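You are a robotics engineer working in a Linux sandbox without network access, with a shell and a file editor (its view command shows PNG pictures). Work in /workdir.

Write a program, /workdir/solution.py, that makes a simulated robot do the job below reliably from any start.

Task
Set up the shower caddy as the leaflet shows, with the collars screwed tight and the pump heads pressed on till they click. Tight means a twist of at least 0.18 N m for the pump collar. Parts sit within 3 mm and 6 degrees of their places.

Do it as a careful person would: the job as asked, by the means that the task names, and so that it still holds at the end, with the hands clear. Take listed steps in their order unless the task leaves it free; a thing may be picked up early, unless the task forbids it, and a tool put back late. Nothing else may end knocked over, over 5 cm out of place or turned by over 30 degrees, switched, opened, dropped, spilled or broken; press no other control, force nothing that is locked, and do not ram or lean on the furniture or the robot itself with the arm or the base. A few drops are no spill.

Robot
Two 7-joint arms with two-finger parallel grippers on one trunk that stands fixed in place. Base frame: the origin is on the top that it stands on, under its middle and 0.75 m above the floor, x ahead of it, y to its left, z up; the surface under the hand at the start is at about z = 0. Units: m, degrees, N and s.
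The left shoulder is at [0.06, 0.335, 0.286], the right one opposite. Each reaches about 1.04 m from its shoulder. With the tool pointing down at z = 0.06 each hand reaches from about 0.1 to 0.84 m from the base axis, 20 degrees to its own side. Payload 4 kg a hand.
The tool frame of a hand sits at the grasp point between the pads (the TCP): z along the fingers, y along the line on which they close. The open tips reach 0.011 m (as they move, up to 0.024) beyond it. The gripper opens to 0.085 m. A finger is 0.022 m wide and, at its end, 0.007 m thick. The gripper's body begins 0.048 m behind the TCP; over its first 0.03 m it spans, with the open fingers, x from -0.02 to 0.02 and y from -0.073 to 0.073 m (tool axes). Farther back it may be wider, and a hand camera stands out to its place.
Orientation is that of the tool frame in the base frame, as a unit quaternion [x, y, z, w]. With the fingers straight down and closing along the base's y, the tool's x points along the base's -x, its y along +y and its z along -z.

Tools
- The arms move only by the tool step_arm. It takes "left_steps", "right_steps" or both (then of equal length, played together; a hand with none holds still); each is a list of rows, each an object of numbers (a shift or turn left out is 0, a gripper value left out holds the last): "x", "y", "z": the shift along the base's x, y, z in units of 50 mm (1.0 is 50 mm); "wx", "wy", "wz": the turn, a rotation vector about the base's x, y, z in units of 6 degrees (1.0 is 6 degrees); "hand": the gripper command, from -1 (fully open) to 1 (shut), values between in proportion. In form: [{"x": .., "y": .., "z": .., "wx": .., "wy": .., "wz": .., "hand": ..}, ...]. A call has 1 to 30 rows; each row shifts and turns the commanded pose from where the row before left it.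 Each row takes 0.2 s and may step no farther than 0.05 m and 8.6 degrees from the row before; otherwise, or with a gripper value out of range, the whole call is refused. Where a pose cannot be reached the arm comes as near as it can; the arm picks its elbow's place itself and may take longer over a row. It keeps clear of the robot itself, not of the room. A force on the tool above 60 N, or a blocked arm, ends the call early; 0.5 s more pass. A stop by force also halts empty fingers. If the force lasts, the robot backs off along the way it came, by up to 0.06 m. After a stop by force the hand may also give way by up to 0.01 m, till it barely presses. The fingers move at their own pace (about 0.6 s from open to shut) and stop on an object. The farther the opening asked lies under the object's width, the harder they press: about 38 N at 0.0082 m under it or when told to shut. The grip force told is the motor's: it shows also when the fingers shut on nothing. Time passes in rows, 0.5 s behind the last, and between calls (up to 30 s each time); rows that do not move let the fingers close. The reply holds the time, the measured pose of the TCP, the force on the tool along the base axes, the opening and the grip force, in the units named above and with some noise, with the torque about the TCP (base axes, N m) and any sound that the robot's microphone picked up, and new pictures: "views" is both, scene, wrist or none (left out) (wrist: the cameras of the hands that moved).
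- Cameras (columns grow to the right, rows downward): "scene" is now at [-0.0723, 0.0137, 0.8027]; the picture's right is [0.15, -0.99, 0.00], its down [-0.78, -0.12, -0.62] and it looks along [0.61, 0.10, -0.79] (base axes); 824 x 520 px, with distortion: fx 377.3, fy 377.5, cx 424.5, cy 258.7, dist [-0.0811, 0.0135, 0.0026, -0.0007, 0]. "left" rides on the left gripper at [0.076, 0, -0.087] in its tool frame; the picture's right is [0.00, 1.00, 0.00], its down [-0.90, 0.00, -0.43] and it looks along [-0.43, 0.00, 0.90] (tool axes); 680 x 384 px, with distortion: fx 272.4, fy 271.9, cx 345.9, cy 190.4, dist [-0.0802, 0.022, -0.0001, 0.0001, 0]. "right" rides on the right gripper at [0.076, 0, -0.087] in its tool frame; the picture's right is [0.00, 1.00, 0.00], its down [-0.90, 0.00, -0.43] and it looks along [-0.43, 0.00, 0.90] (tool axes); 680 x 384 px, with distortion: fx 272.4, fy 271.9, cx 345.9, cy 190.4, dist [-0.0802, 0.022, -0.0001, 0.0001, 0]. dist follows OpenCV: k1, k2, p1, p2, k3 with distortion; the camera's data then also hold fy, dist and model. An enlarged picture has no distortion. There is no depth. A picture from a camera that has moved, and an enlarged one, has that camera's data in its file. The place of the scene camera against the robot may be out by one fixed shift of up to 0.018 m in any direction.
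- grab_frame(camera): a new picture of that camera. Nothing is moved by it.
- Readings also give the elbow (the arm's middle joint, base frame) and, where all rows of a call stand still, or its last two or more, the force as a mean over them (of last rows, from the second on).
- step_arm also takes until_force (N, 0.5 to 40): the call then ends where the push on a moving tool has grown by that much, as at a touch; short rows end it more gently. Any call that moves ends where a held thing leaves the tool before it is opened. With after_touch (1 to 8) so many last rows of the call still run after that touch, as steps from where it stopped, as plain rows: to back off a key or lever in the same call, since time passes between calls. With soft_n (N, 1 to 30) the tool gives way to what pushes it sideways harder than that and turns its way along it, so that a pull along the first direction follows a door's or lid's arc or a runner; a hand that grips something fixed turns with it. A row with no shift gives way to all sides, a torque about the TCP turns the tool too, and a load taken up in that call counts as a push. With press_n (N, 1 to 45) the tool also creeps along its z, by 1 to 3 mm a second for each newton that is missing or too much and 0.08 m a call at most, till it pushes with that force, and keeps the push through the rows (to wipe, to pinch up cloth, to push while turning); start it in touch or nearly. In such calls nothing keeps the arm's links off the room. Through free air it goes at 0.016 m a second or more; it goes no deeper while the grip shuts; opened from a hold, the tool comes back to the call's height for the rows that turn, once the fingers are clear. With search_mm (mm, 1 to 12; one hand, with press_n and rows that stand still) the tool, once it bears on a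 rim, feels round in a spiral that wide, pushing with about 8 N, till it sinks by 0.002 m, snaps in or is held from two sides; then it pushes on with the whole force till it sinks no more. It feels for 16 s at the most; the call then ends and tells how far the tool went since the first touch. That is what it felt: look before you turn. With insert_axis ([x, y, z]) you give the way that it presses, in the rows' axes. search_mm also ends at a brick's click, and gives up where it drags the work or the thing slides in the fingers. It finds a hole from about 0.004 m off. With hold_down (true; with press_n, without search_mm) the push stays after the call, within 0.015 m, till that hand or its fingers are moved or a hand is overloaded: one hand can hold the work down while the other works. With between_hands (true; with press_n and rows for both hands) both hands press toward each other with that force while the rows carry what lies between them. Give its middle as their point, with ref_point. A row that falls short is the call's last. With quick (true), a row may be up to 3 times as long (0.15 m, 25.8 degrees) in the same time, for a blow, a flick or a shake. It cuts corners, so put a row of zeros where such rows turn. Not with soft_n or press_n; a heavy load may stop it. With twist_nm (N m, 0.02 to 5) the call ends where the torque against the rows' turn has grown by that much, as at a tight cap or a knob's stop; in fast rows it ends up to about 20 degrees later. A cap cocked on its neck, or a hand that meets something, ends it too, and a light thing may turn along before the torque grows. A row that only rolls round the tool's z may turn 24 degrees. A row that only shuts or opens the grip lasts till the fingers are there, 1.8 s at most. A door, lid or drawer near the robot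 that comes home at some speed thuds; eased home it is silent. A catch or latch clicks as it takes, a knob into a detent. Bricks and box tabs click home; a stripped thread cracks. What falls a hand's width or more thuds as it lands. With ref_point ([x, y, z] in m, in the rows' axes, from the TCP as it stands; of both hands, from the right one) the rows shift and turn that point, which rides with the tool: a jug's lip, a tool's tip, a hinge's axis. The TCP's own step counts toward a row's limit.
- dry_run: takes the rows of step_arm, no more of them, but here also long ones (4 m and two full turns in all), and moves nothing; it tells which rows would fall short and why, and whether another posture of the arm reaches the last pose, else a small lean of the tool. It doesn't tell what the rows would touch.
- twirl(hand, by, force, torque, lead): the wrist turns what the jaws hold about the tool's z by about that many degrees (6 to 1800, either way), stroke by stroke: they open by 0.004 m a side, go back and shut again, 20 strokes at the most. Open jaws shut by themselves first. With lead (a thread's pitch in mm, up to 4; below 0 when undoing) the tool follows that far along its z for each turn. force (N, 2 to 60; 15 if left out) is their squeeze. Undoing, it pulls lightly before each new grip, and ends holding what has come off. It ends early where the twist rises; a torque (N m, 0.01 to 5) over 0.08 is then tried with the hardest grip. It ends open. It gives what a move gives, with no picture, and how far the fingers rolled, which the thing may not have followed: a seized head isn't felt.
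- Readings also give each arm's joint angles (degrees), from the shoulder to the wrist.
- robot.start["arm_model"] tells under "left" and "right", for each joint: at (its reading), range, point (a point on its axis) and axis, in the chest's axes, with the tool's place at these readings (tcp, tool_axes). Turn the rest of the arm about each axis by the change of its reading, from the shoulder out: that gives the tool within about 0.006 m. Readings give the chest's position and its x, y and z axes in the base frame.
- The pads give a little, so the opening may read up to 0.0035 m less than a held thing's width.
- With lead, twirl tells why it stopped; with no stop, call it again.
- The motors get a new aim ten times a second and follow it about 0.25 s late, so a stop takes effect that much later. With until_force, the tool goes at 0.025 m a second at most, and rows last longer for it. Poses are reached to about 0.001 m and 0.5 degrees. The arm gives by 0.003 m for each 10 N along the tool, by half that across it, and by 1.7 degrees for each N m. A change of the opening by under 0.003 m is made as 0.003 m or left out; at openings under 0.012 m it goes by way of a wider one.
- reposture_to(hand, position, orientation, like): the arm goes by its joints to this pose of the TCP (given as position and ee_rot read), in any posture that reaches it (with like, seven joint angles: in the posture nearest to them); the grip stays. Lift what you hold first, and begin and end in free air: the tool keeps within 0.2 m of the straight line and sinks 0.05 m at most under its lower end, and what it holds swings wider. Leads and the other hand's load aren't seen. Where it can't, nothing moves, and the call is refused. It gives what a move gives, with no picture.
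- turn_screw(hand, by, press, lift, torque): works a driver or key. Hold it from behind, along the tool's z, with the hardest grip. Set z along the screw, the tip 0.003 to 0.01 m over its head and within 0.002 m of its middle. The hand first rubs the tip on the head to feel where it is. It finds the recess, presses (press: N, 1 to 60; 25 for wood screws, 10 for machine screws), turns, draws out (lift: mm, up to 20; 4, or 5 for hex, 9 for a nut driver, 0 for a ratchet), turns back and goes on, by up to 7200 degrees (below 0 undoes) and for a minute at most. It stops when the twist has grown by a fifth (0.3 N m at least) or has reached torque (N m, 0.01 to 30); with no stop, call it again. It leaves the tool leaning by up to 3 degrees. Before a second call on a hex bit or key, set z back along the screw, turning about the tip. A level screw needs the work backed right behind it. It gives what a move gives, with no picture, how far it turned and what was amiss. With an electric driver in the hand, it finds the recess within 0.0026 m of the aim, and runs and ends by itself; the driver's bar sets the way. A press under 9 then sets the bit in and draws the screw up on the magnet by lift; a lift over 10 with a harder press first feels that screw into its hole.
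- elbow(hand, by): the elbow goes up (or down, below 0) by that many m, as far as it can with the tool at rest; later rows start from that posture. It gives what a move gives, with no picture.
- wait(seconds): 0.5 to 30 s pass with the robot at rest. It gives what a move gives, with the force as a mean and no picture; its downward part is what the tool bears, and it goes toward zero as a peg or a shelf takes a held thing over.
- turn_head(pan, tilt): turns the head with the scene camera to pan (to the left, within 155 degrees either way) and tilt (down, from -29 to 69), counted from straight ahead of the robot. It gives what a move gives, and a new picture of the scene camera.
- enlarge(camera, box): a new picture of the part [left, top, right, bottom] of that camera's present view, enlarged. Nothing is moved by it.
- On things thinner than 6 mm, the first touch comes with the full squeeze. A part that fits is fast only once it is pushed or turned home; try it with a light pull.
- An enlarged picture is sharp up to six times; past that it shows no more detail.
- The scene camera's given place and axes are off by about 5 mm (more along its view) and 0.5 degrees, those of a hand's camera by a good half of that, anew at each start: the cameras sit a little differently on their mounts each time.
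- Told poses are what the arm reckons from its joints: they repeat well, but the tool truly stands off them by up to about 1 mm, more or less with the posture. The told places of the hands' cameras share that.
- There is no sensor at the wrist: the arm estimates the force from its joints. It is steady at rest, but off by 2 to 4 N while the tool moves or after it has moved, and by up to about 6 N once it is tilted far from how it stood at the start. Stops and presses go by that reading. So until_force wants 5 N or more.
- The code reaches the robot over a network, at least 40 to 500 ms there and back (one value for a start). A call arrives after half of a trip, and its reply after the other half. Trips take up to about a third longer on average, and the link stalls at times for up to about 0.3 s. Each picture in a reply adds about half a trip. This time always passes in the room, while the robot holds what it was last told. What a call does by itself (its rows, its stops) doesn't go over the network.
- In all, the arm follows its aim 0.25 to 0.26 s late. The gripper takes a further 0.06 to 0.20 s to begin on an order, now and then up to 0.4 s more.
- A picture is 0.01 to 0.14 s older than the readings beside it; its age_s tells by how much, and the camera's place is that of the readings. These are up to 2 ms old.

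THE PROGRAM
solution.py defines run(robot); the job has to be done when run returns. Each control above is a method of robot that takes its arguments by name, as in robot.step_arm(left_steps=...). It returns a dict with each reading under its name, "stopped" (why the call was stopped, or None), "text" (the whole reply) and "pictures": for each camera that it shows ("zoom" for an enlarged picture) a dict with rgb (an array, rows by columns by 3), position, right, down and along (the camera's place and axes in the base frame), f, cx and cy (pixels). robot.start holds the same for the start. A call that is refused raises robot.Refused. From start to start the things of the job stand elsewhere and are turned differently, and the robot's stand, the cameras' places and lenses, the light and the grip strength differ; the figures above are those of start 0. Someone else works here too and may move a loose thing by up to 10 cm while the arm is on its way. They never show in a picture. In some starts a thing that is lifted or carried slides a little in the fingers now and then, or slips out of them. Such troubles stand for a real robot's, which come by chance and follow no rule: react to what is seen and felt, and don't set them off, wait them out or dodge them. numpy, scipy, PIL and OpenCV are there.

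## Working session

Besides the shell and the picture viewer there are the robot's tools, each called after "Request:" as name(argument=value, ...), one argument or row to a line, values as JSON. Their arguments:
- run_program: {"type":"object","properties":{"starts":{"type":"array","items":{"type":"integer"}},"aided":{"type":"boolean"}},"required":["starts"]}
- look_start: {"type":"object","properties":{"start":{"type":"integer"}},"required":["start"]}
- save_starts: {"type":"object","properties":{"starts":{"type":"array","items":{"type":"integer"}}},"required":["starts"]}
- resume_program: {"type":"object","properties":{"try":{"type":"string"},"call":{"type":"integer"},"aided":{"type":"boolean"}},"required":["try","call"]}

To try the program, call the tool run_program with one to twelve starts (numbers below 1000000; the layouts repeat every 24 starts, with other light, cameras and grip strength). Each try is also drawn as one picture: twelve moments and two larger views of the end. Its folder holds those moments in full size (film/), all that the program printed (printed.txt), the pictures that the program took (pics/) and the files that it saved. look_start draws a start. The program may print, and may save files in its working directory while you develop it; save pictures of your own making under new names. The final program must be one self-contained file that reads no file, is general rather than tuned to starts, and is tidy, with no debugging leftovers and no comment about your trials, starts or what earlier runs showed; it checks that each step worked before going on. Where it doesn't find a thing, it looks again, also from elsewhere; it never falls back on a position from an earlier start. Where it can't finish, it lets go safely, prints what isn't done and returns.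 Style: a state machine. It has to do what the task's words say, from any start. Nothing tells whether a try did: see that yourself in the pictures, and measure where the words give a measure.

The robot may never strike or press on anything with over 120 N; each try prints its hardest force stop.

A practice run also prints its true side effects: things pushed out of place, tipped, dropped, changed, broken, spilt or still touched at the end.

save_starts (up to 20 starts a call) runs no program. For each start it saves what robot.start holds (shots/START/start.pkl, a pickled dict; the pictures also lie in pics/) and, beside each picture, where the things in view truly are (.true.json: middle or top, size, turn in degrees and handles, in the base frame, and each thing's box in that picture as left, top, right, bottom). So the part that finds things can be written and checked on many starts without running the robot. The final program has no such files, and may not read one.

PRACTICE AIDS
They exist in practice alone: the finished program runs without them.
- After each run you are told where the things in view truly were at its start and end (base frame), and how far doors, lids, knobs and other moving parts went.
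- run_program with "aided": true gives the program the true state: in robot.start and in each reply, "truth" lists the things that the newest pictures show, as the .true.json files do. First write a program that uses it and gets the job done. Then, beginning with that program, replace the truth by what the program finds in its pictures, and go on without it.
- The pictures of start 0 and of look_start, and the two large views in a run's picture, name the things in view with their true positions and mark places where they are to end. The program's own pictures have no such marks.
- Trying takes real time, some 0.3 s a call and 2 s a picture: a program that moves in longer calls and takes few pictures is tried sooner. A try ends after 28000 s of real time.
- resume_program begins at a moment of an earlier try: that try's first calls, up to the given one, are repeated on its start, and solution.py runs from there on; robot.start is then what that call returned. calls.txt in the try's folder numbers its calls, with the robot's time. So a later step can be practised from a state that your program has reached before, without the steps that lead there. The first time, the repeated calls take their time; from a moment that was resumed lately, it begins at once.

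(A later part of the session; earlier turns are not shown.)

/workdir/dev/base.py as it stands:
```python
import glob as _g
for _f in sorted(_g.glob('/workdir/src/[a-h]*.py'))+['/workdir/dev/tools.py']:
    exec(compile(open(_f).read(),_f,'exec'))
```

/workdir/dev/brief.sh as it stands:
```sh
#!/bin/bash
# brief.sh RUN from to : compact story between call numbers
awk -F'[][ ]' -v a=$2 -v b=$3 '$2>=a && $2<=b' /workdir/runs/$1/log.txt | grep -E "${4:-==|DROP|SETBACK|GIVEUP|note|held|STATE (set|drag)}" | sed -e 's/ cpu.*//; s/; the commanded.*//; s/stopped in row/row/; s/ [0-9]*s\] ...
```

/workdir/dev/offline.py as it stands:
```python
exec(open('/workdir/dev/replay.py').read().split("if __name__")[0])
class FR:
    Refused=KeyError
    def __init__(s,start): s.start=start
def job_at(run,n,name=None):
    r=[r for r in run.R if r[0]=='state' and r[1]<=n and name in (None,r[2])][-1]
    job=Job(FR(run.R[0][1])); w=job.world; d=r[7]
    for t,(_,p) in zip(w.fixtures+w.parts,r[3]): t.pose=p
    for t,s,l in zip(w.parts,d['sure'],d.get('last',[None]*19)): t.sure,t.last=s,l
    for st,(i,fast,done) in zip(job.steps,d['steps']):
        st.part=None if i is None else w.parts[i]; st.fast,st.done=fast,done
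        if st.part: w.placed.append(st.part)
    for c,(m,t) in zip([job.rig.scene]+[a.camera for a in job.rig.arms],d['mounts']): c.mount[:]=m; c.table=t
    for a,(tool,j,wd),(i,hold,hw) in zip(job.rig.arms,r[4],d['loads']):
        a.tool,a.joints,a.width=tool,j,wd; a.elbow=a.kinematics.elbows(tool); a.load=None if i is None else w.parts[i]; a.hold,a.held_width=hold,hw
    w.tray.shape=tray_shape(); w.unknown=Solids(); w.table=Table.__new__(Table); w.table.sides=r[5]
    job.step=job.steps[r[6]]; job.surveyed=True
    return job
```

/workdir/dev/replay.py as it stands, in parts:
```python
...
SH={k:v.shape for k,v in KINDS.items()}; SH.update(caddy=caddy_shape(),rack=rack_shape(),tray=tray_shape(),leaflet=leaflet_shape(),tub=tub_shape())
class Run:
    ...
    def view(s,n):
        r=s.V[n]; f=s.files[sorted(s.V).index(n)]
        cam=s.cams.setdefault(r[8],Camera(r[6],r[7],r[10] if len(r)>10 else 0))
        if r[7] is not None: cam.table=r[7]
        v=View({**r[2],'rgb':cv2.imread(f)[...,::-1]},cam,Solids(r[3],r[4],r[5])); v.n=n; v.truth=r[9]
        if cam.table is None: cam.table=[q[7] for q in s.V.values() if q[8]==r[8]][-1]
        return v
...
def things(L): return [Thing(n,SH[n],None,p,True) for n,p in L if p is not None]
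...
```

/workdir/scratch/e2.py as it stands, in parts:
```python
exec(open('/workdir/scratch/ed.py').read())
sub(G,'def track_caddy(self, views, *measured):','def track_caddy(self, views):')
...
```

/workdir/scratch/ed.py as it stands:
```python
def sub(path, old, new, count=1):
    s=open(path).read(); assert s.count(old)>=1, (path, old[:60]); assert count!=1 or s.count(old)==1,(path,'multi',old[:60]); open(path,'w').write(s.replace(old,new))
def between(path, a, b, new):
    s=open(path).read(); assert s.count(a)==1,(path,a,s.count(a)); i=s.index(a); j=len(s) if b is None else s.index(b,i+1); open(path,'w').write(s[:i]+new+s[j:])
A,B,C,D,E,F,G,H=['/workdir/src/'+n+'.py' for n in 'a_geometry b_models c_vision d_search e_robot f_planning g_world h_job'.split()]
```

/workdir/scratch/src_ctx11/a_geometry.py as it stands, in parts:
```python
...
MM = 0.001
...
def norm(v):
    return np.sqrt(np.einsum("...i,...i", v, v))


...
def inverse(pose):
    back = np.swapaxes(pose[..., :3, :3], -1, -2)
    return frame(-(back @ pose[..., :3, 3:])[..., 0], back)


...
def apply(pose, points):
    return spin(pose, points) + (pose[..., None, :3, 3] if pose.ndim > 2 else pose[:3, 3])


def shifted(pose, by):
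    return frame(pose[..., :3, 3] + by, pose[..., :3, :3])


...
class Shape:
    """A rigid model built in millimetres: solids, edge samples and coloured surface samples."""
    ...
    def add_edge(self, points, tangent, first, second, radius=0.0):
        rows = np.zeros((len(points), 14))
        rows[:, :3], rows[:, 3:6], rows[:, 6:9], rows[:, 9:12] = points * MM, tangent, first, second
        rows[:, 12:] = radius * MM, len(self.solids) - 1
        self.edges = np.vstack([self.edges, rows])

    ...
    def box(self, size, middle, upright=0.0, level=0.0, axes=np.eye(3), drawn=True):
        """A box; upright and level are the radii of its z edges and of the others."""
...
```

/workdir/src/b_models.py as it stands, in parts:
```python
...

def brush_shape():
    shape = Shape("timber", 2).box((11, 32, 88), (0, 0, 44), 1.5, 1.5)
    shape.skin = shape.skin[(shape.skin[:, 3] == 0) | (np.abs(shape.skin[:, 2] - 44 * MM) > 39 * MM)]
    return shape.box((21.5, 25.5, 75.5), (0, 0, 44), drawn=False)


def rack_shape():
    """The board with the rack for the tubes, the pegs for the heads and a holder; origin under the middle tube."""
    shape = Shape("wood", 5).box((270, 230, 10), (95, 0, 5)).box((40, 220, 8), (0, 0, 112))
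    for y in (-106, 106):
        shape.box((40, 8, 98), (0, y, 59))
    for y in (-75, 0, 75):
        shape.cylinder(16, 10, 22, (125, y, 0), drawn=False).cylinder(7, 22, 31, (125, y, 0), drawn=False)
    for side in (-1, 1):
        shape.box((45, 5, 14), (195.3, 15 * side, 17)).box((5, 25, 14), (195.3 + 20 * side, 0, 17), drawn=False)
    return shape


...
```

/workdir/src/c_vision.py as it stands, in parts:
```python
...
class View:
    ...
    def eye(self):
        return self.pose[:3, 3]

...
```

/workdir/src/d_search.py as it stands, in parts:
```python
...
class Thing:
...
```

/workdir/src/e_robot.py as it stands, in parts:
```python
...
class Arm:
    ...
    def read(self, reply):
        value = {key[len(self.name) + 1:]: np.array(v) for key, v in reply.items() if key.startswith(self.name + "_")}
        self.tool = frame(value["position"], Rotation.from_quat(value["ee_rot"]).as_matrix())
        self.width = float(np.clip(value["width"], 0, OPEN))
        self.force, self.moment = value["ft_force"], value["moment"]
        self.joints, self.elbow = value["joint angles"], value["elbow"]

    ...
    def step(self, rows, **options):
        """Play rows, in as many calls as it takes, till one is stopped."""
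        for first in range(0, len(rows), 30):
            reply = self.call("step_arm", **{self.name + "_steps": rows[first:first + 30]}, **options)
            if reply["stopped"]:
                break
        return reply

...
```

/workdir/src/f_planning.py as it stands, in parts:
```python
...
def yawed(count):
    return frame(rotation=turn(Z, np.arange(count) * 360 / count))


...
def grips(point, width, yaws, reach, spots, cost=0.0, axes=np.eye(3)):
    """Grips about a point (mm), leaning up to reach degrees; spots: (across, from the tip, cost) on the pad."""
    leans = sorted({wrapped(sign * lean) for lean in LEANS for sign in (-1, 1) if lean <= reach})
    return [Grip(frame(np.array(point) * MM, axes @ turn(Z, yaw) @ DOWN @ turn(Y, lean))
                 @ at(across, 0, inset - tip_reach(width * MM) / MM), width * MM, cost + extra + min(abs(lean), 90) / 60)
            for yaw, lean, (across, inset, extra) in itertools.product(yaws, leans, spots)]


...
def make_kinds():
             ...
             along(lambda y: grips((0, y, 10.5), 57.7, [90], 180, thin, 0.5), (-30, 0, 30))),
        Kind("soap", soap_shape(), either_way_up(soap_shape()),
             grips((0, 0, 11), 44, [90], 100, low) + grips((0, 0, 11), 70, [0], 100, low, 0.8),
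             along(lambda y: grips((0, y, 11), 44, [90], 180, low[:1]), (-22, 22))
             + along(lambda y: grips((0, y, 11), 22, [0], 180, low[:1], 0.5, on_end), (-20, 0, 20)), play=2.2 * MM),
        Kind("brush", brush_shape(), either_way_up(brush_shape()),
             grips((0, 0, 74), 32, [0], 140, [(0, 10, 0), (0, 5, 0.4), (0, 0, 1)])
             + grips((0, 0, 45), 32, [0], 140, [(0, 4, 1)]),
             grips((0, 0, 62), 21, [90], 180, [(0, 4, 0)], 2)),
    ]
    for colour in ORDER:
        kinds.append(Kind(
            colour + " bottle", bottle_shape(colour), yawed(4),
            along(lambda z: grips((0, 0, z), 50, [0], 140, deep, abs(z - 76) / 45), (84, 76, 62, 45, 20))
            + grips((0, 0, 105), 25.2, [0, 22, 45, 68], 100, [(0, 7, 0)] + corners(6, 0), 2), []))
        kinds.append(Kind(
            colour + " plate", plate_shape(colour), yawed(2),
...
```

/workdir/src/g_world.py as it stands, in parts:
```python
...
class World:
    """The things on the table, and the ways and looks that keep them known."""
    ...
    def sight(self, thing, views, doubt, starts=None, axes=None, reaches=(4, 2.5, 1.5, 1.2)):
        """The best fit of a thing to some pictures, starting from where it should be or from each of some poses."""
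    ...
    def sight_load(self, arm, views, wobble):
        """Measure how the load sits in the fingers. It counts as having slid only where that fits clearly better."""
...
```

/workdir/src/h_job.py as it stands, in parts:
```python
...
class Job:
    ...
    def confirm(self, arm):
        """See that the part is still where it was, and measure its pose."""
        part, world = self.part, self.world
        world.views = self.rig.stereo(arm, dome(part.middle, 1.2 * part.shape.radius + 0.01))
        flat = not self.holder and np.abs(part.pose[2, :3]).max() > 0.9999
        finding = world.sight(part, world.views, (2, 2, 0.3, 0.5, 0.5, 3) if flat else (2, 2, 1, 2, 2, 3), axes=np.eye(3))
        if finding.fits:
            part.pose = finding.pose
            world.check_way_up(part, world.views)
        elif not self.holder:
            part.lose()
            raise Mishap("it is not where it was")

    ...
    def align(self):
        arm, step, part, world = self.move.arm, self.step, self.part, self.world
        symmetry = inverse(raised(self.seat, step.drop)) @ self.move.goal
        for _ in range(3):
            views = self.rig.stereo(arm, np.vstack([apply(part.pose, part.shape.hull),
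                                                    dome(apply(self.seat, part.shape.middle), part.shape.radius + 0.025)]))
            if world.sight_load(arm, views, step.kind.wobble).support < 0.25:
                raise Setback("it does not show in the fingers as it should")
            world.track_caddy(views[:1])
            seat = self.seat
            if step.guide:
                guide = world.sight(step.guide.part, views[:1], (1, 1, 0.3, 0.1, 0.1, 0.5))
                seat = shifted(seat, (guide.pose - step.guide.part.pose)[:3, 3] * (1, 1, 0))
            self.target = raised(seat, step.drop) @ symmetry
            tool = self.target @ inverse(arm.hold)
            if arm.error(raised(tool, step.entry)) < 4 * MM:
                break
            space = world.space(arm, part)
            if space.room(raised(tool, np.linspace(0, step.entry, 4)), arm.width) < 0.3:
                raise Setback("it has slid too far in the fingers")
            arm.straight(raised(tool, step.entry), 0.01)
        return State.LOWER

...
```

View /workdir/scratch/o.png

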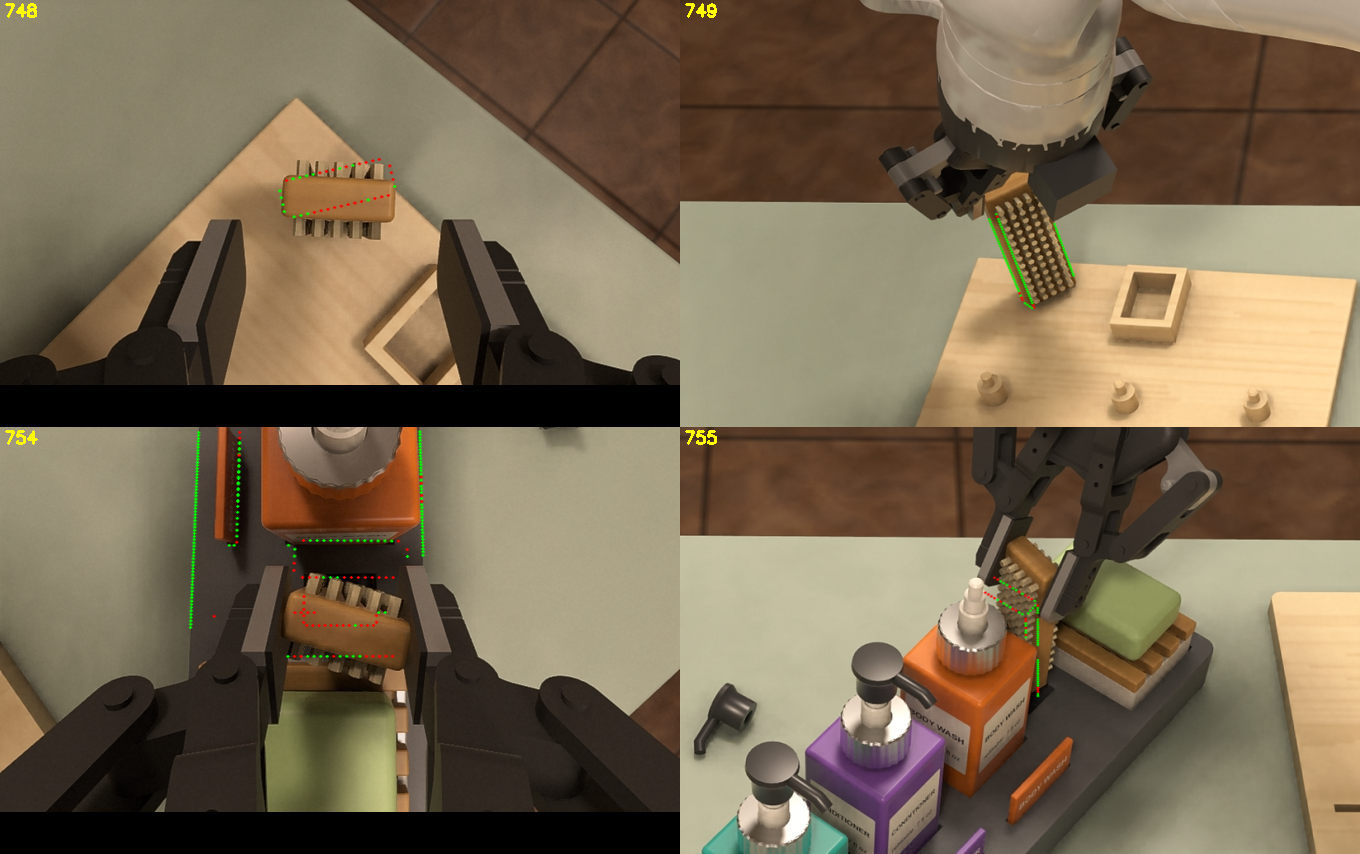

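```bash
cd /workdir && export OMP_NUM_THREADS=1 OPENBLAS_NUM_THREADS=1 && grep -l "held brush #\[457, 458\] firm p0.60" runs/018_*/log.txt; grep -l "held brush #\[424, 425\]" runs/018_*/log.txt; ls runs/018_start2/pics | head -3; grep -n "class Shape" -A95 src/a_geometry.py
```

```text
runs/018_start2/log.txt
runs/018_start19/log.txt
000_left.json
000_left.png
000_right.json
157:class Shape:
158-    """A rigid model built in millimetres: solids, edge samples and coloured surface samples."""
159-
160-    def __init__(self, colours="", step=3.0, trust=1.0):
161-        self.colours, self.step = frozenset(colours.split()), step
162-        self.trust = trust  # weight of the colour against the edges
163-        self.solids = Solids()
164-        self.edges = np.zeros((0, 14))  # core point, tangent, two face normals, radius, owner
165-        self.skin = np.zeros((0, 7))  # point, normal, area
166-        self.marks = np.zeros((0, 6))  # point and normal of print that tells which way is up
167-        self.hull = np.zeros((0, 3))
168-        self.hollow = None  # finer solids, where a finger may reach inside
169-
170-    @property
171-    def middle(self):
172-        return (self.hull.min(0) + self.hull.max(0)) / 2
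173-
174-    @property
175-    def radius(self):
176-        return norm(self.hull - self.middle).max()
177-
178-    @property
179-    def upset(self):
180-        """The turn that puts it on its head in the same place."""
181-        return frame(self.middle, turn(X, 180)) @ frame(-self.middle)
182-
183-    @functools.cached_property
184-    def cloud(self):
185-        return surface_points(self.solids, np.full(len(self.solids), 0.008))[0]
186-
187-    def add_edge(self, points, tangent, first, second, radius=0.0):
188-        rows = np.zeros((len(points), 14))
189-        rows[:, :3], rows[:, 3:6], rows[:, 6:9], rows[:, 9:12] = points * MM, tangent, first, second
190-        rows[:, 12:] = radius * MM, len(self.solids) - 1
191-        self.edges = np.vstack([self.edges, rows])
192-
193-    def add_skin(self, points, normal, area):
194-        rows = np.zeros((len(points), 7))
195-        rows[:, :3], rows[:, 3:6], rows[:, 6] = points * MM, normal, area
196-        self.skin = np.vstack([self.skin, rows])
197-
198-    def box(self, size, middle, upright=0.0, level=0.0, axes=np.eye(3), drawn=True):
199-        """A box; upright and level are the radii of its z edges and of the others."""
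200-        half, middle = np.array(size) / 2, np.array(middle, float)
201-        self.solids += Solids(frame(middle * MM, axes), half * MM, [False])
202-        corners = np.array(list(itertools.product((-1, 1), repeat=3)))
203-        self.hull = np.vstack([self.hull, (corners * (half - 0.4 * level) @ axes.T + middle) * MM])
204-        for i in range(3 if drawn else 0):
205-            j, k = (i + 1) % 3, (i + 2) % 3
206-            radius, trim = (upright, level) if i == 2 else (level, upright)
207-            run = spaced(trim - half[i], half[i] - trim, self.step)[:, None] * axes[:, i]
208-            for a, b in itertools.product((-1, 1), repeat=2):
209-                core = middle + a * (half[j] - radius) * axes[:, j] + b * (half[k] - radius) * axes[:, k]
210-                self.add_edge(core + run, axes[:, i], a * axes[:, j], b * axes[:, k], radius)
211-            cells = np.array(list(itertools.product(*(spaced(-half[n], half[n], 2.5 * self.step) for n in (j, k)))))
212-            for a in (-1, 1):
213-                face = middle + a * half[i] * axes[:, i] + cells @ axes[:, [j, k]].T
214-                self.add_skin(face, a * axes[:, i], 4 * half[j] * half[k] / len(cells))
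215-        return self
216-
217-    def outline(self, size, middle, axes=np.eye(3)):
218-        """The rim of a rectangular pocket, or the border of a label, on the last solid."""
219-        half = np.array(size) / 2
220-        for i, a in itertools.product((0, 1), (-1, 1)):
221-            run = spaced(-half[i], half[i], self.step)[:, None] * axes[:, i]
222-            points = np.array(middle) + a * half[1 - i] * axes[:, 1 - i] + run
223-            self.add_edge(points, axes[:, i], axes[:, 2], axes[:, 2])
224-        local = np.abs((self.skin[:, :3] / MM - middle) @ axes)
225-        self.skin = self.skin[~(local < np.r_[half, 0.1]).all(1)]
226-        return self
227-
228-    def circle(self, radius, middle, up, axes=np.eye(3), sunk=False):
229-        angles = spaced(0, 2 * np.pi, min(self.step / radius, 0.4))
230-        rim = np.c_[np.cos(angles), np.sin(angles)] @ axes[:, :2].T
231-        face = up * axes[:, 2]
232-        self.add_edge(middle + radius * rim, np.cross(axes[:, 2], rim), face if sunk else rim, face)
233-
234-    def cylinder(self, diameter, low, high, base=(0, 0, 0), axes=np.eye(3), rims=(-1, 1), drawn=True):
235-        radius, axis, base = diameter / 2, axes[:, 2], np.array(base, float)
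236-        self.solids += Solids(frame((base + (low + high) / 2 * axis) * MM, axes),
237-                              np.array([radius, radius, (high - low) / 2]) * MM, [True])
238-        ring = spin(frame(rotation=axes), turn(Z, np.arange(0, 360, 30.0))[:, :, 0])
239-        for up, level in ((-1, low), (1, high)):
240-            self.hull = np.vstack([self.hull, (base + level * axis + radius * ring) * MM])
241-            if drawn and up in rims:
242-                self.circle(radius, base + level * axis, up, axes)
243-                self.add_skin(base + level * axis + 0.7 * radius * ring, up * axis, np.pi * radius ** 2 / 12)
244-        if drawn:
245-            for side in (-1, 1):
246-                self.add_edge(base + spaced(low, high, self.step)[:, None] * axis, side * axis, 0, 0, radius)
247-            levels = spaced(low, high, 2.5 * self.step)
248-            for level in levels:
249-                self.add_skin(base + level * axis + radius * ring, ring,
250-                              np.pi * diameter * (high - low) / 12 / len(levels))
251-        return self
252-
```

```bash
cd /workdir && export OMP_NUM_THREADS=1 OPENBLAS_NUM_THREADS=1 && python3 dev/replay.py 018_start2 457 458 018_start19 424 425
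```

```text
ok
```

View /workdir/scratch/o.png

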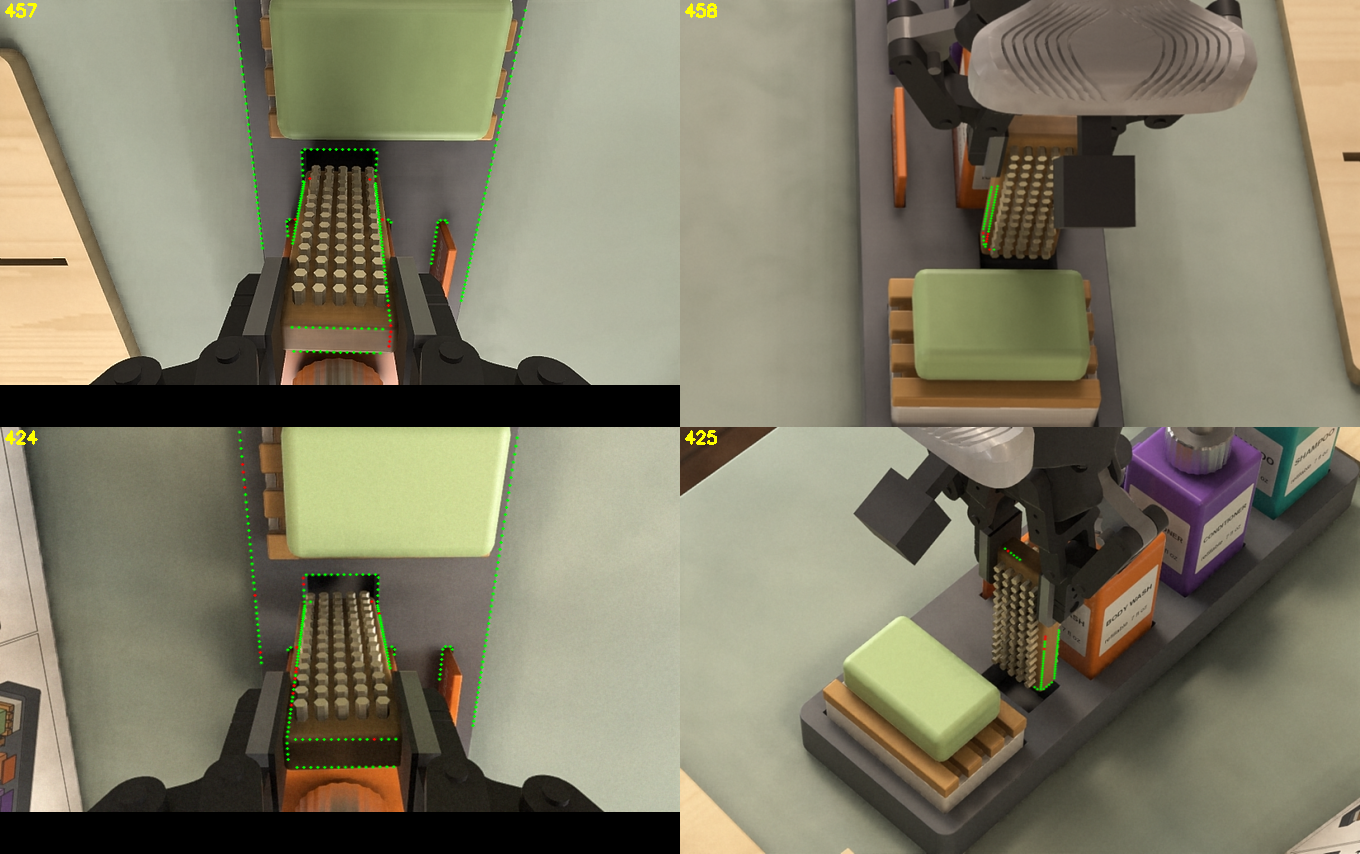

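```bash
cd /workdir && export OMP_NUM_THREADS=1 OPENBLAS_NUM_THREADS=1 && cat > dev/t7.py <<'E'
# re-run sight_load / confirm offline: t7.py part [held|confirm] (exec hook: scratch/variant.py)
exec(open('/workdir/dev/offline.py').read())
import sys,types
def cases(name,mode,pat='0[12][089]_*'):
    for d in sorted(glob.glob('/workdir/runs/'+pat)):
        if not os.path.exists(d+'/rec.pkl') or not glob.glob(d+'/pics/1*') or '/01[0-7]' in d: continue
        run=Run(os.path.basename(d)); seen=set(); state=None
        for r in run.R:
            if r[0]=='state': state=r[2]
            if r[0]!='sight' or name not in r[2] or tuple(r[8]) in seen: continue
            if ('tool' in r[7])!=(mode=='held') or mode=='confirm' and state!='approach': continue
            seen.add(tuple(r[8]))
            try: views=[run.view(n) for n in r[8]]
            except Exception: continue
            m=apply(r[3],SH[r[2]].middle)
            c=[t for t in views[-1].truth or [] if t['name'].split()[-1]==r[2].split()[-1] and norm(np.array(t['centre'])-m)<0.03]
            if c: yield os.path.basename(d),r,views,c[0]
def world(r,shape):
    w=World.__new__(World); w.fixtures=things(r[5]); part=Thing(r[2],shape,None,r[3].copy(),True); w.parts=[part]; w.rig=types.SimpleNamespace(arms=[]); w.check_way_up=lambda *a:None
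    return w,part
def held(r,views,shape,wobble):
    w,part=world(r,shape); tool=r[7]['tool']
    arm=types.SimpleNamespace(load=part,tool=tool,hold=inverse(tool)@part.pose,opening=round(r[7]['width'],3))
    return w.sight_load(arm,views,wobble)
def err(pose,shape,t):
    return norm(apply(pose,shape.middle)-t['centre'])*1000
E
cat > scratch/p3.py <<'E'
exec(open('/workdir/dev/t7.py').read())
def v1():
    shape = Shape("timber", 2).box((11, 32, 88), (0, 0, 44), 1.5, 1.5)
    shape.skin = shape.skin[(shape.skin[:, 3] == 0) | (np.abs(shape.skin[:, 2] - 44 * MM) > 39 * MM)]
    return shape
def v2(w=25.5,t=21.5):
    s=v1(); skin=s.skin; s.step=4; s.box((t, w, 75.5), (0, 0, 44)); s.skin=skin
    s.edges=s.edges[(s.edges[:,13]==0)|(s.edges[:,3]==0)]
    return s
def v3():
    s=brush_shape(); 
    rows=np.arange(13)*6+8.0; cols=np.arange(-2,3)*5.5
    for sx in (-1,1):
        for y in (-11,11):
            s.add_edge(np.c_[np.full(13,sx*10.75),np.full(13,y+np.sign(y)*1.7),rows],Z,np.sign(y)*Y,sx*X)
        for z,sz in ((8,-1),(80,1)):
            s.add_edge(np.c_[np.full(5,sx*10.75),cols,np.full(5,z+sz*1.7)],Y,sz*Z,sx*X)
    return s
V=dict(old=(brush_shape(),0.7),oldw=(brush_shape(),4),box=(v2(),4),tufts=(v3(),4))
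E={k:[] for k in V}
for d,r,views,t in cases('brush','held'):
    out=[]
    for k,(s,wb) in V.items():
        f=held(r,views,s,wb); E[k].append(err(f.pose,s,t)); out.append(f'{k} {E[k][-1]:.1f} p{f.support:.2f}')
    print(d,r[1],f'prior {err(r[3],s,t):.1f}',' | '.join(out),flush=True)
print({k:np.mean(e).round(2) for k,e in E.items()})
E
timeout 570 python3 scratch/p3.py
```

```text
018_start13 408 prior 2.2 old 1.0 p0.82 | oldw 1.0 p0.83 | box 1.0 p0.73 | tufts 1.0 p0.77
018_start13 411 prior 1.3 old 1.2 p0.77 | oldw 1.2 p0.77 | box 1.2 p0.67 | tufts 1.2 p0.71
018_start18 437 prior 1.0 old 1.0 p0.65 | oldw 0.8 p0.66 | box 0.6 p0.59 | tufts 0.6 p0.59
018_start19 424 prior 1.7 old 6.2 p0.67 | oldw 0.7 p0.71 | box 0.8 p0.65 | tufts 0.6 p0.67
018_start19 427 prior 5.0 old 5.0 p0.63 | oldw 5.0 p0.63 | box 4.8 p0.52 | tufts 4.9 p0.55
018_start2 457 prior 1.6 old 6.3 p0.71 | oldw 13.4 p0.70 | box 1.5 p0.62 | tufts 1.5 p0.63
018_start2 460 prior 6.8 old 6.6 p0.69 | oldw 6.6 p0.69 | box 6.7 p0.58 | tufts 6.7 p0.61
018_start22 454 prior 1.5 old 1.6 p0.67 | oldw 1.6 p0.67 | box 1.5 p0.63 | tufts 1.5 p0.68
018_start22 466 prior 4.4 old 1.7 p0.60 | oldw 3.9 p0.64 | box 1.4 p0.60 | tufts 1.6 p0.63
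018_start22 469 prior 2.2 old 2.3 p0.67 | oldw 2.3 p0.67 | box 2.3 p0.62 | tufts 2.3 p0.65
018_start4 457 prior 1.4 old 1.7 p0.66 | oldw 1.7 p0.66 | box 1.7 p0.65 | tufts 1.6 p0.66
018_start8 457 prior 1.6 old 0.9 p0.62 | oldw 1.5 p0.66 | box 1.8 p0.65 | tufts 1.1 p0.61
018_start8 460 prior 1.9 old 2.0 p0.65 | oldw 2.0 p0.65 | box 2.0 p0.66 | tufts 2.0 p0.68
019_start11 386 prior 1.2 old 1.7 p0.62 | oldw 1.7 p0.62 | box 1.7 p0.60 | tufts 1.7 p0.62
019_start11 418 prior 1.4 old 2.5 p0.80 | oldw 2.4 p0.81 | box 4.7 p0.70 | tufts 4.9 p0.75
019_start11 421 prior 2.6 old 1.5 p0.79 | oldw 1.4 p0.80 | box 1.5 p0.70 | tufts 1.5 p0.78
019_start11 424 prior 0.8 old 1.0 p0.75 | oldw 1.0 p0.75 | box 0.9 p0.66 | tufts 0.9 p0.73
019_start16 346 prior 1.1 old 0.7 p0.72 | oldw 0.7 p0.72 | box 0.7 p0.64 | tufts 0.6 p0.74
019_start16 389 prior 0.7 old 0.8 p0.62 | oldw 0.8 p0.62 | box 0.6 p0.63 | tufts 0.7 p0.62
019_start20 453 prior 1.9 old 1.6 p0.66 | oldw 1.6 p0.66 | box 1.4 p0.63 | tufts 1.5 p0.66
020_start1 1033 prior 0.3 old 7.7 p0.80 | oldw 1.1 p0.68 | box 1.0 p0.65 | tufts 1.0 p0.69
020_start1 1036 prior 8.1 old 8.1 p0.77 | oldw 8.1 p0.77 | box 0.8 p0.69 | tufts 8.1 p0.67
020_start15 826 prior 1.2 old 1.5 p0.74 | oldw 1.3 p0.75 | box 1.3 p0.62 | tufts 1.3 p0.65
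020_start17 1019 prior 2.0 old 0.6 p0.71 | oldw 0.7 p0.71 | box 0.5 p0.68 | tufts 0.6 p0.69
020_start3 580 prior 1.4 old 1.5 p0.64 | oldw 1.5 p0.64 | box 1.5 p0.61 | tufts 1.5 p0.63
020_start5 825 prior 1.5 old 1.2 p0.70 | oldw 1.0 p0.72 | box 1.1 p0.68 | tufts 1.1 p0.73
020_start5 828 prior 2.9 old 2.9 p0.62 | oldw 2.9 p0.62 | box 2.9 p0.59 | tufts 2.9 p0.62
020_start7 754 prior 2.4 old 19.7 p0.46 | oldw 19.4 p0.43 | box 2.9 p0.40 | tufts 0.5 p0.61
020_start7 757 prior 18.4 old 22.6 p0.44 | oldw 17.9 p0.45 | box 16.6 p0.44 | tufts 18.1 p0.36
020_start7 760 prior 22.8 old 34.0 p0.44 | oldw 23.4 p0.46 | box 22.6 p0.34 | tufts 22.6 p0.34
020_start7 959 prior 1.6 old 1.4 p0.67 | oldw 1.3 p0.70 | box 1.6 p0.61 | tufts 1.4 p0.63
020_start7 962 prior 1.1 old 1.3 p0.68 | oldw 1.3 p0.68 | box 1.3 p0.61 | tufts 1.3 p0.64
{'old': np.float64(4.68), 'oldw': np.float64(4.1), 'box': np.float64(2.9), 'tufts': np.float64(3.09)}
```

```bash
cd /workdir && export OMP_NUM_THREADS=1 OPENBLAS_NUM_THREADS=1 && python3 - <<'E'
exec(open('scratch/ed.py').read())
between(B,"def brush_shape():","def rack_shape",'''def brush_shape():
    shape = Shape("timber", 2).box((11, 32, 88), (0, 0, 44), 1.5, 1.5)
    bare = shape.skin[(shape.skin[:, 3] == 0) | (np.abs(shape.skin[:, 2] - 44 * MM) > 39 * MM)]
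    shape.step = 4
    shape.box((21.5, 25.5, 75.5), (0, 0, 44)).skin = bare
    return shape


''')
sub(F,"grips((0, 0, 62), 21, [90], 180, [(0, 4, 0)], 2)),","grips((0, 0, 62), 21, [90], 180, [(0, 4, 0)], 2), wobble=4),")
E
cat > scratch/p4.py <<'E'
exec(open('/workdir/dev/t7.py').read())
import collections
E=collections.defaultdict(list)
for d,r,views,t in cases('','confirm',sys.argv[1]):
    s=SH[r[2]]; w,part=world(r,s); doubt=r[6][0]
    f0=w.sight(part,views,doubt,axes=np.eye(3))
    f1=w.sight(part,views,doubt,[shifted(part.pose,v) for v in [0*X,*(0.004*yawed(6)[:,:3,0])]],axes=np.eye(3))
    off=lambda f: norm((apply(f.pose,s.middle)-t['centre'])[:2])*1000
    a,b=off(f0),off(f1); k=r[2].split()[-1]; E[k].append((a,b,f0.support,f1.support))
    if abs(a-b)>1.2 or not f1.fits: print(d,r[1],r[2],f'prior {norm((apply(r[3],s.middle)-t["centre"])[:2])*1000:.1f} old {a:.1f} p{f0.support:.2f} new {b:.1f} p{f1.support:.2f} c{f1.colour:.2f}',flush=True)
for k,e in E.items(): print(k,len(e),np.mean(e,0).round(2),np.max(e,0)[:2].round(1))
E
(timeout 570 python3 scratch/p4.py '018_*' > scratch/o1.txt 2>&1 &) ; timeout 570 python3 scratch/p4.py '020_*' > scratch/o2.txt 2>&1; cat scratch/o1.txt scratch/o2.txt
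```

```text
bottle 24 [0.92 0.92 0.76 0.76] [1.8 1.8]
tube 24 [0.94 0.94 0.62 0.62] [1.9 1.9]
collar 9 [0.86 0.84 0.64 0.65] [1.3 1.3]
head 7 [0.91 0.9  0.74 0.74] [1.7 1.7]
plate 23 [0.84 0.86 0.76 0.77] [1.5 1.5]
dish 7 [0.81 0.81 0.77 0.77] [1.1 1.1]
grid 9 [0.72 0.73 0.75 0.75] [1.4 1.4]
soap 7 [0.87 0.84 0.66 0.66] [1.3 1.3]
brush 9 [1.25 1.16 0.63 0.63] [1.8 1.9]
020_start0 1152 tube prior 0.7 old 0.7 p0.68 new 2.2 p0.69 c-0.04
020_start15 790 grid prior 1.4 old 0.8 p0.72 new 2.1 p0.72 c0.66
020_start5 416 collar prior 6.4 old 4.9 p0.23 new 1.1 p0.70 c0.51
020_start7 168 tube prior 2.4 old 3.1 p0.62 new 1.1 p0.65 c0.43
020_start7 177 tube prior 11.8 old 11.3 p0.25 new 9.2 p0.25 c-0.20
020_start7 230 collar prior 8.4 old 10.0 p0.27 new 1.0 p0.66 c0.93
020_start7 692 grid prior 1.3 old 0.2 p0.69 new 2.1 p0.69 c0.57
020_start7 748 brush prior 5.6 old 5.8 p0.59 new 1.2 p0.65 c0.35
bottle 31 [0.7  0.7  0.76 0.76] [1.7 1.7]
tube 47 [1.34 1.29 0.64 0.64] [11.3  9.2]
collar 11 [2.12 0.95 0.58 0.66] [10.   1.6]
head 7 [0.77 0.77 0.78 0.78] [1.7 1.7]
plate 36 [0.99 0.96 0.73 0.73] [2.6 2.6]
dish 8 [0.73 0.71 0.74 0.74] [1.8 1.8]
grid 8 [0.93 1.34 0.72 0.72] [1.7 2.1]
soap 11 [1.2  1.16 0.63 0.63] [3.2 3.2]
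brush 8 [1.36 0.77 0.61 0.62] [5.8 1.2]
```

```bash
cd /workdir && python3 - <<'E'
exec(open('scratch/ed.py').read())
sub(H,"""        finding = world.sight(part, world.views, (2, 2, 0.3, 0.5, 0.5, 3) if flat else (2, 2, 1, 2, 2, 3), axes=np.eye(3))
""","""        starts = [part.pose, *shifted(part.pose, 0.004 * yawed(6)[:, :3, 0])]
        finding = world.sight(part, world.views, (2, 2, 0.3, 0.5, 0.5, 3) if flat else (2, 2, 1, 2, 2, 3), starts, np.eye(3))
""")
sub(H,"np.linspace(0, step.entry, 4)), arm.width) < 0.3","np.linspace(step.slack / 2, step.entry, 4)), arm.width) < 0.3")
E
grep -nE "SETBACK|GIVEUP|DROP|SOUGHT" runs/020_start5/log.txt | cut -c1-120 | sed -n 1,70p
```

```text
65:[71 163s] DROP purple bottle row 13/15 [547.3, 31.8, 44.7] y-128.9 t0.7
66:[71 163s] SETBACK purple bottle in carry : dropped on purpose
75:[83 182s] SETBACK purple bottle in take_stock : the caddy is not where it was
115:[119 246s]   SOUGHT purple bottle True 79s
152:[172 354s] DROP tube row 1/9 [377.0, 58.0, 247.5] y36.0 t0.1
153:[172 354s] SETBACK tube in carry : dropped on purpose
186:[195 393s]   SOUGHT tube True 48s
205:[220 447s] DROP tube row 13/18 [523.3, -7.2, 265.1] y-31.9 t0.0
206:[220 447s] SETBACK tube in carry : dropped on purpose
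238:[240 474s]   SOUGHT tube True 41s
243:[246 494s] SETBACK tube in drag : it had to be slid along
268:[255 507s]   SOUGHT tube True 11s
273:[262 532s] SETBACK tube in drag : it had to be slid along
298:[271 544s]   SOUGHT tube True 10s
320:[304 618s] SETBACK tube in drag : it had to be slid along
345:[313 631s]   SOUGHT tube True 11s
350:[319 648s] SETBACK tube in drag : it had to be slid along
376:[329 662s]   SOUGHT tube True 9s
383:[337 684s] DROP tube row 6/8 [421.9, 163.1, 193.2] y1.3 t59.1
384:[337 684s] SETBACK tube in carry : dropped on purpose
412:[350 702s]   SOUGHT tube True 17s
431:[375 760s] DROP collar row 9/14 [447.8, 43.8, 165.1] y89.3 t0.3
432:[375 760s] SETBACK collar in carry : dropped on purpose
459:[387 776s]   SOUGHT collar True 15s
481:[417 921s] SETBACK collar in approach : it is not where it was
504:[424 931s] SETBACK collar in take_stock : Traceback (most recent call last):
555:[429 935s] SETBACK collar in take_stock : Traceback (most recent call last):
606:[434 939s] SETBACK collar in take_stock : Traceback (most recent call last):
657:[439 944s] SETBACK collar in take_stock : Traceback (most recent call last):
708:[444 948s] SETBACK collar in take_stock : Traceback (most recent call last):
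759:[449 952s] SETBACK collar in take_stock : Traceback (most recent call last):
810:[454 956s] SETBACK collar in take_stock : Traceback (most recent call last):
861:[459 960s] SETBACK collar in take_stock : Traceback (most recent call last):
891:[459 960s] GIVEUP collar
918:[468 992s] SETBACK collar in grasp : the fingers met something on the way
923:[473 1000s]   SOUGHT collar True 12s
929:[479 1032s] SETBACK collar in grasp : the fingers met something on the way
934:[484 1041s]   SOUGHT collar True 14s
940:[490 1074s] SETBACK collar in grasp : the fingers met something on the way
964:[499 1087s]   SOUGHT collar True 13s
970:[505 1118s] SETBACK collar in grasp : the fingers met something on the way
976:[511 1128s]   SOUGHT collar True 13s
982:[517 1158s] SETBACK collar in grasp : the fingers met something on the way
987:[522 1166s]   SOUGHT collar True 11s
993:[528 1196s] SETBACK collar in grasp : the fingers met something on the way
1018:[538 1211s]   SOUGHT collar True 12s
1024:[544 1241s] SETBACK collar in grasp : the fingers met something on the way
1030:[550 1249s]   SOUGHT collar True 13s
1036:[556 1279s] SETBACK collar in grasp : the fingers met something on the way
1041:[561 1287s]   SOUGHT collar True 12s
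1047:[567 1317s] SETBACK collar in grasp : the fingers met something on the way
1048:[567 1317s] GIVEUP collar
1116:[629 1434s] DROP purple plate row 4/15 [662.1, -206.3, 59.0] y140.3 t0.2
1117:[629 1434s] SETBACK purple plate in carry : dropped on purpose
1142:[641 1452s]   SOUGHT purple plate True 17s
1146:[646 1460s]   SOUGHT orange plate True 10s
1196:[722 1615s] DROP grid row 1/9 [767.9, -185.5, 66.5] y-41.9 t0.2
1197:[722 1615s] SETBACK grid in carry : dropped on purpose
1238:[760 1680s]   SOUGHT grid True 83s
1256:[783 1722s] DROP soap row 0/9 [748.8, -157.9, 94.8] y135.1 t0.3
1257:[783 1722s] SETBACK soap in carry : dropped on purpose
1283:[798 1747s]   SOUGHT soap True 26s
```

```bash
cd /workdir && export OMP_NUM_THREADS=1 OPENBLAS_NUM_THREADS=1 && dev/brief.sh 020_start5 460 490 "==|SETBACK|note|held|feel|grip|sight collar|step_arm" 200 | head -24; dev/brief.sh 020_start5 236 337 "==|SETBACK|note|feel|step_arm" 170 | head -30; grep -n "sight collar" runs/020_start5/log.txt | sed -n 8,14p | cut -c1-120
```

```text
[462] sight collar #[460,461,462] d[0.3,-0.2,-0.8] r[1.6,1.3,-0.0] p0.64 (0.63:1.3/0.62:1.3/0.37:0.1) c-0.10
[462] sight collar #[460,461,462] d[0.7,0.3,0.0] r[1.0,0.4,-0.1] p0.65 (0.65:0.8/0.61:0.8/0.00:0.0) c0.00
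[462] == collar left cost 3.4 lean 140 w 34 THEN right cost 3.4 lean 42 w 34 from [375.5,82.7,23.0] y-98.7 t161.5
[465] sight collar #[464,465] d[0.6,-0.3,-0.5] r[4.5,0.7,-1.9] p0.66 (0.61:1.8/0.74:0.5) c0.79
[466] step_arm left {'until_force': 8} row 11 (left hand): FORCE F [1.0,0.9,3.1] w 0.05
[466] feel met=True tool [384.0,93.0,43.9] y90.5 t151.9 part F[1.0,0.9,3.1]
[467] grip 0.05 w=0.05
[468] SETBACK collar in grasp : the fingers met something on the way
[473] note collar [375.6,82.7,23.4] y-23.7 t160.2 p0.65 c0.54 s2.02
[473] == collar left cost 3.9 lean 140 w 34 THEN right cost 3.9 lean 42 w 34 from [375.6,82.7,23.4] y-23.7 t160.2
[476] sight collar #[475,476] d[0.4,-0.4,-0.9] r[4.2,-0.1,-2.3] p0.66 (0.62:1.8/0.72:0.6) c0.69
[477] step_arm left {'until_force': 8} row 13 (left hand): FORCE F [0.9,0.6,1.6] w 0.05
[477] feel met=True tool [383.0,90.1,43.7] y87.6 t151.7 part F[0.9,0.6,1.6]
[478] grip 0.05 w=0.05
[479] SETBACK collar in grasp : the fingers met something on the way
[484] note collar [375.6,82.7,23.2] y-12.0 t160.9 p0.69 c0.59 s2.15
[484] == collar left cost 3.9 lean 140 w 34 THEN right cost 3.9 lean 42 w 34 from [375.6,82.7,23.2] y-12.0 t160.9
[487] sight collar #[486,487] d[0.4,-0.5,-0.6] r[4.5,0.4,-2.1] p0.64 (0.59:1.8/0.70:0.6) c0.76
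[488] step_arm left {'until_force': 8} row 12 (left hand): FORCE F [0.0,1.8,2.0] w 0.05
[488] feel met=True tool [384.3,91.1,42.9] y85.5 t149.7 part F[0.0,1.8,2.0]
[489] grip 0.05 w=0.05
[490] SETBACK collar in grasp : the fingers met something on the way
[240] note tube [382.9,-175.0,12.3] y-8.6 t84.6 p0.86 c0.08 s1.66 TRUE[-0.7,0.6,-0.2] t84 y-172.0
[244] step_arm left {'until_force': 6} row 11 (left hand): FORCE F [0.5,0.8,2.2] w 0.0024
[244] feel met=True tool [378.0,-143.7,42.1] y-59.7 t179.7 part F[0.5,0.8,2.2]
[246] SETBACK tube in drag : it had to be slid along
[255] note tube [387.0,-175.0,11.9] y71.2 t85.0 p0.85 c0.06 s1.36 TRUE[-0.7,0.7,-0.1] t85 y-172.0
[260] step_arm left {'until_force': 6} row 11 (left hand): FORCE F [0.8,1.7,2.0] w 0.0024
[260] feel met=True tool [381.0,-144.4,41.9] y-60.3 t179.7 part F[0.8,1.7,2.0]
[262] SETBACK tube in drag : it had to be slid along
[271] note tube [395.9,-172.7,12.7] y15.9 t84.8 p0.80 c0.09 s1.59 TRUE[-0.3,1.0,-0.8] t85 y170.0
[271] == tube right cost 4.0 lean 100 w 16 THEN left cost 4.0 lean 0 w 14 from [395.9,-172.7,12.7] y15.9 t84.8
[275] feel met=False tool [392.8,-142.8,28.6] y108.1 t160.0 part F[0.5,0.9,0.2]
[285] feel met=False tool [590.1,145.2,218.6] y-6.8 t126.3 part F[1.0,1.9,1.2]
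[293] feel met=False tool [529.1,-10.8,253.5] y-32.0 t179.1 part [523.4,-6.7,222.5] y148.0 t0.3 F[0.1,0.9,1.4]
[294] step_arm left {'until_force': 6} row 26 (left hand): FORCE F [1.9,1.6,3.2] w 0.0136
[294] feel met=True tool [528.3,-11.5,150.7] y-32.0 t178.9 part [523.0,-7.4,119.6] y148.0 t0.3 F[1.9,1.6,3.2]
[303] feel met=False tool [388.6,105.7,39.5] y100.0 t159.9 part F[1.1,0.9,-0.1]
[304] SETBACK tube in drag : it had to be slid along
[313] note tube [364.1,78.8,11.9] y131.2 t85.3 p0.76 c0.23 s1.76 TRUE[0.2,-0.1,-0.3] t85 y126.0
[317] step_arm left {'until_force': 6} row 11 (left hand): FORCE F [0.0,2.8,3.7] w 0.0024
[317] feel met=True tool [389.2,99.2,41.5] y-0.2 t179.9 part F[0.0,2.8,3.7]
[319] SETBACK tube in drag : it had to be slid along
[329] note tube [377.0,65.1,12.2] y-40.9 t85.2 p0.72 c0.04 s1.71 TRUE[-0.4,0.2,-0.5] t85 y-34.0
[329] == tube left cost 3.1 lean 120 w 16 THEN right cost 3.1 lean 21 w 14 from [377.0,65.1,12.2] y-40.9 t85.2
[333] feel met=False tool [392.6,88.6,29.3] y40.0 t142.1 part F[1.0,3.4,4.6]
[336] step_arm left {} heard: thud F [0.7,1.5,1.9] w 0.0284
[337] SETBACK tube in carry : dropped on purpose
217:[225 451s]   sight collar #[223, 224, 225] d[0.0, 0.0, 0.0] r[0.0, 0.0, 0.0] p0.00 (0.00:0.0/0.00:0.0/0.00:0.0) c0.0
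218:[225 451s]   sight collar #[223, 224, 225] d[-1.2, -0.8, -0.3] r[-1.1, 1.9, 0.0] p0.64 (0.00:0.0/0.64:1.4/0.00:0.0) 
252:[250 499s]   sight collar #[248, 249, 250] d[-0.3, -1.1, -0.2] r[-0.7, 1.1, -0.0] p0.62 (0.00:0.0/0.62:1.0/0.00:0.0)
253:[250 499s]   sight collar #[248, 249, 250] d[0.0, 0.0, 0.0] r[0.0, 0.0, 0.0] p0.00 (0.00:0.0/0.00:0.0/0.00:0.0) c0.0
254:[250 499s]   sight collar #[248, 249, 250] d[-1.4, -0.2, -0.2] r[0.5, 2.5, -0.0] p0.64 (0.00:0.0/0.64:1.4/0.00:0.0) 
282:[266 536s]   sight collar #[264, 265, 266] d[-0.3, -1.1, -0.2] r[-0.7, 1.1, -0.0] p0.62 (0.00:0.0/0.62:1.0/0.00:0.0)
283:[266 536s]   sight collar #[264, 265, 266] d[0.0, 0.0, 0.0] r[0.0, 0.0, 0.0] p0.00 (0.00:0.0/0.00:0.0/0.00:0.0) c0.0
```

```bash
cd /workdir && export OMP_NUM_THREADS=1 OPENBLAS_NUM_THREADS=1 && python3 dev/replay.py 020_start5 464 465 475 476
```

```text
ok
```

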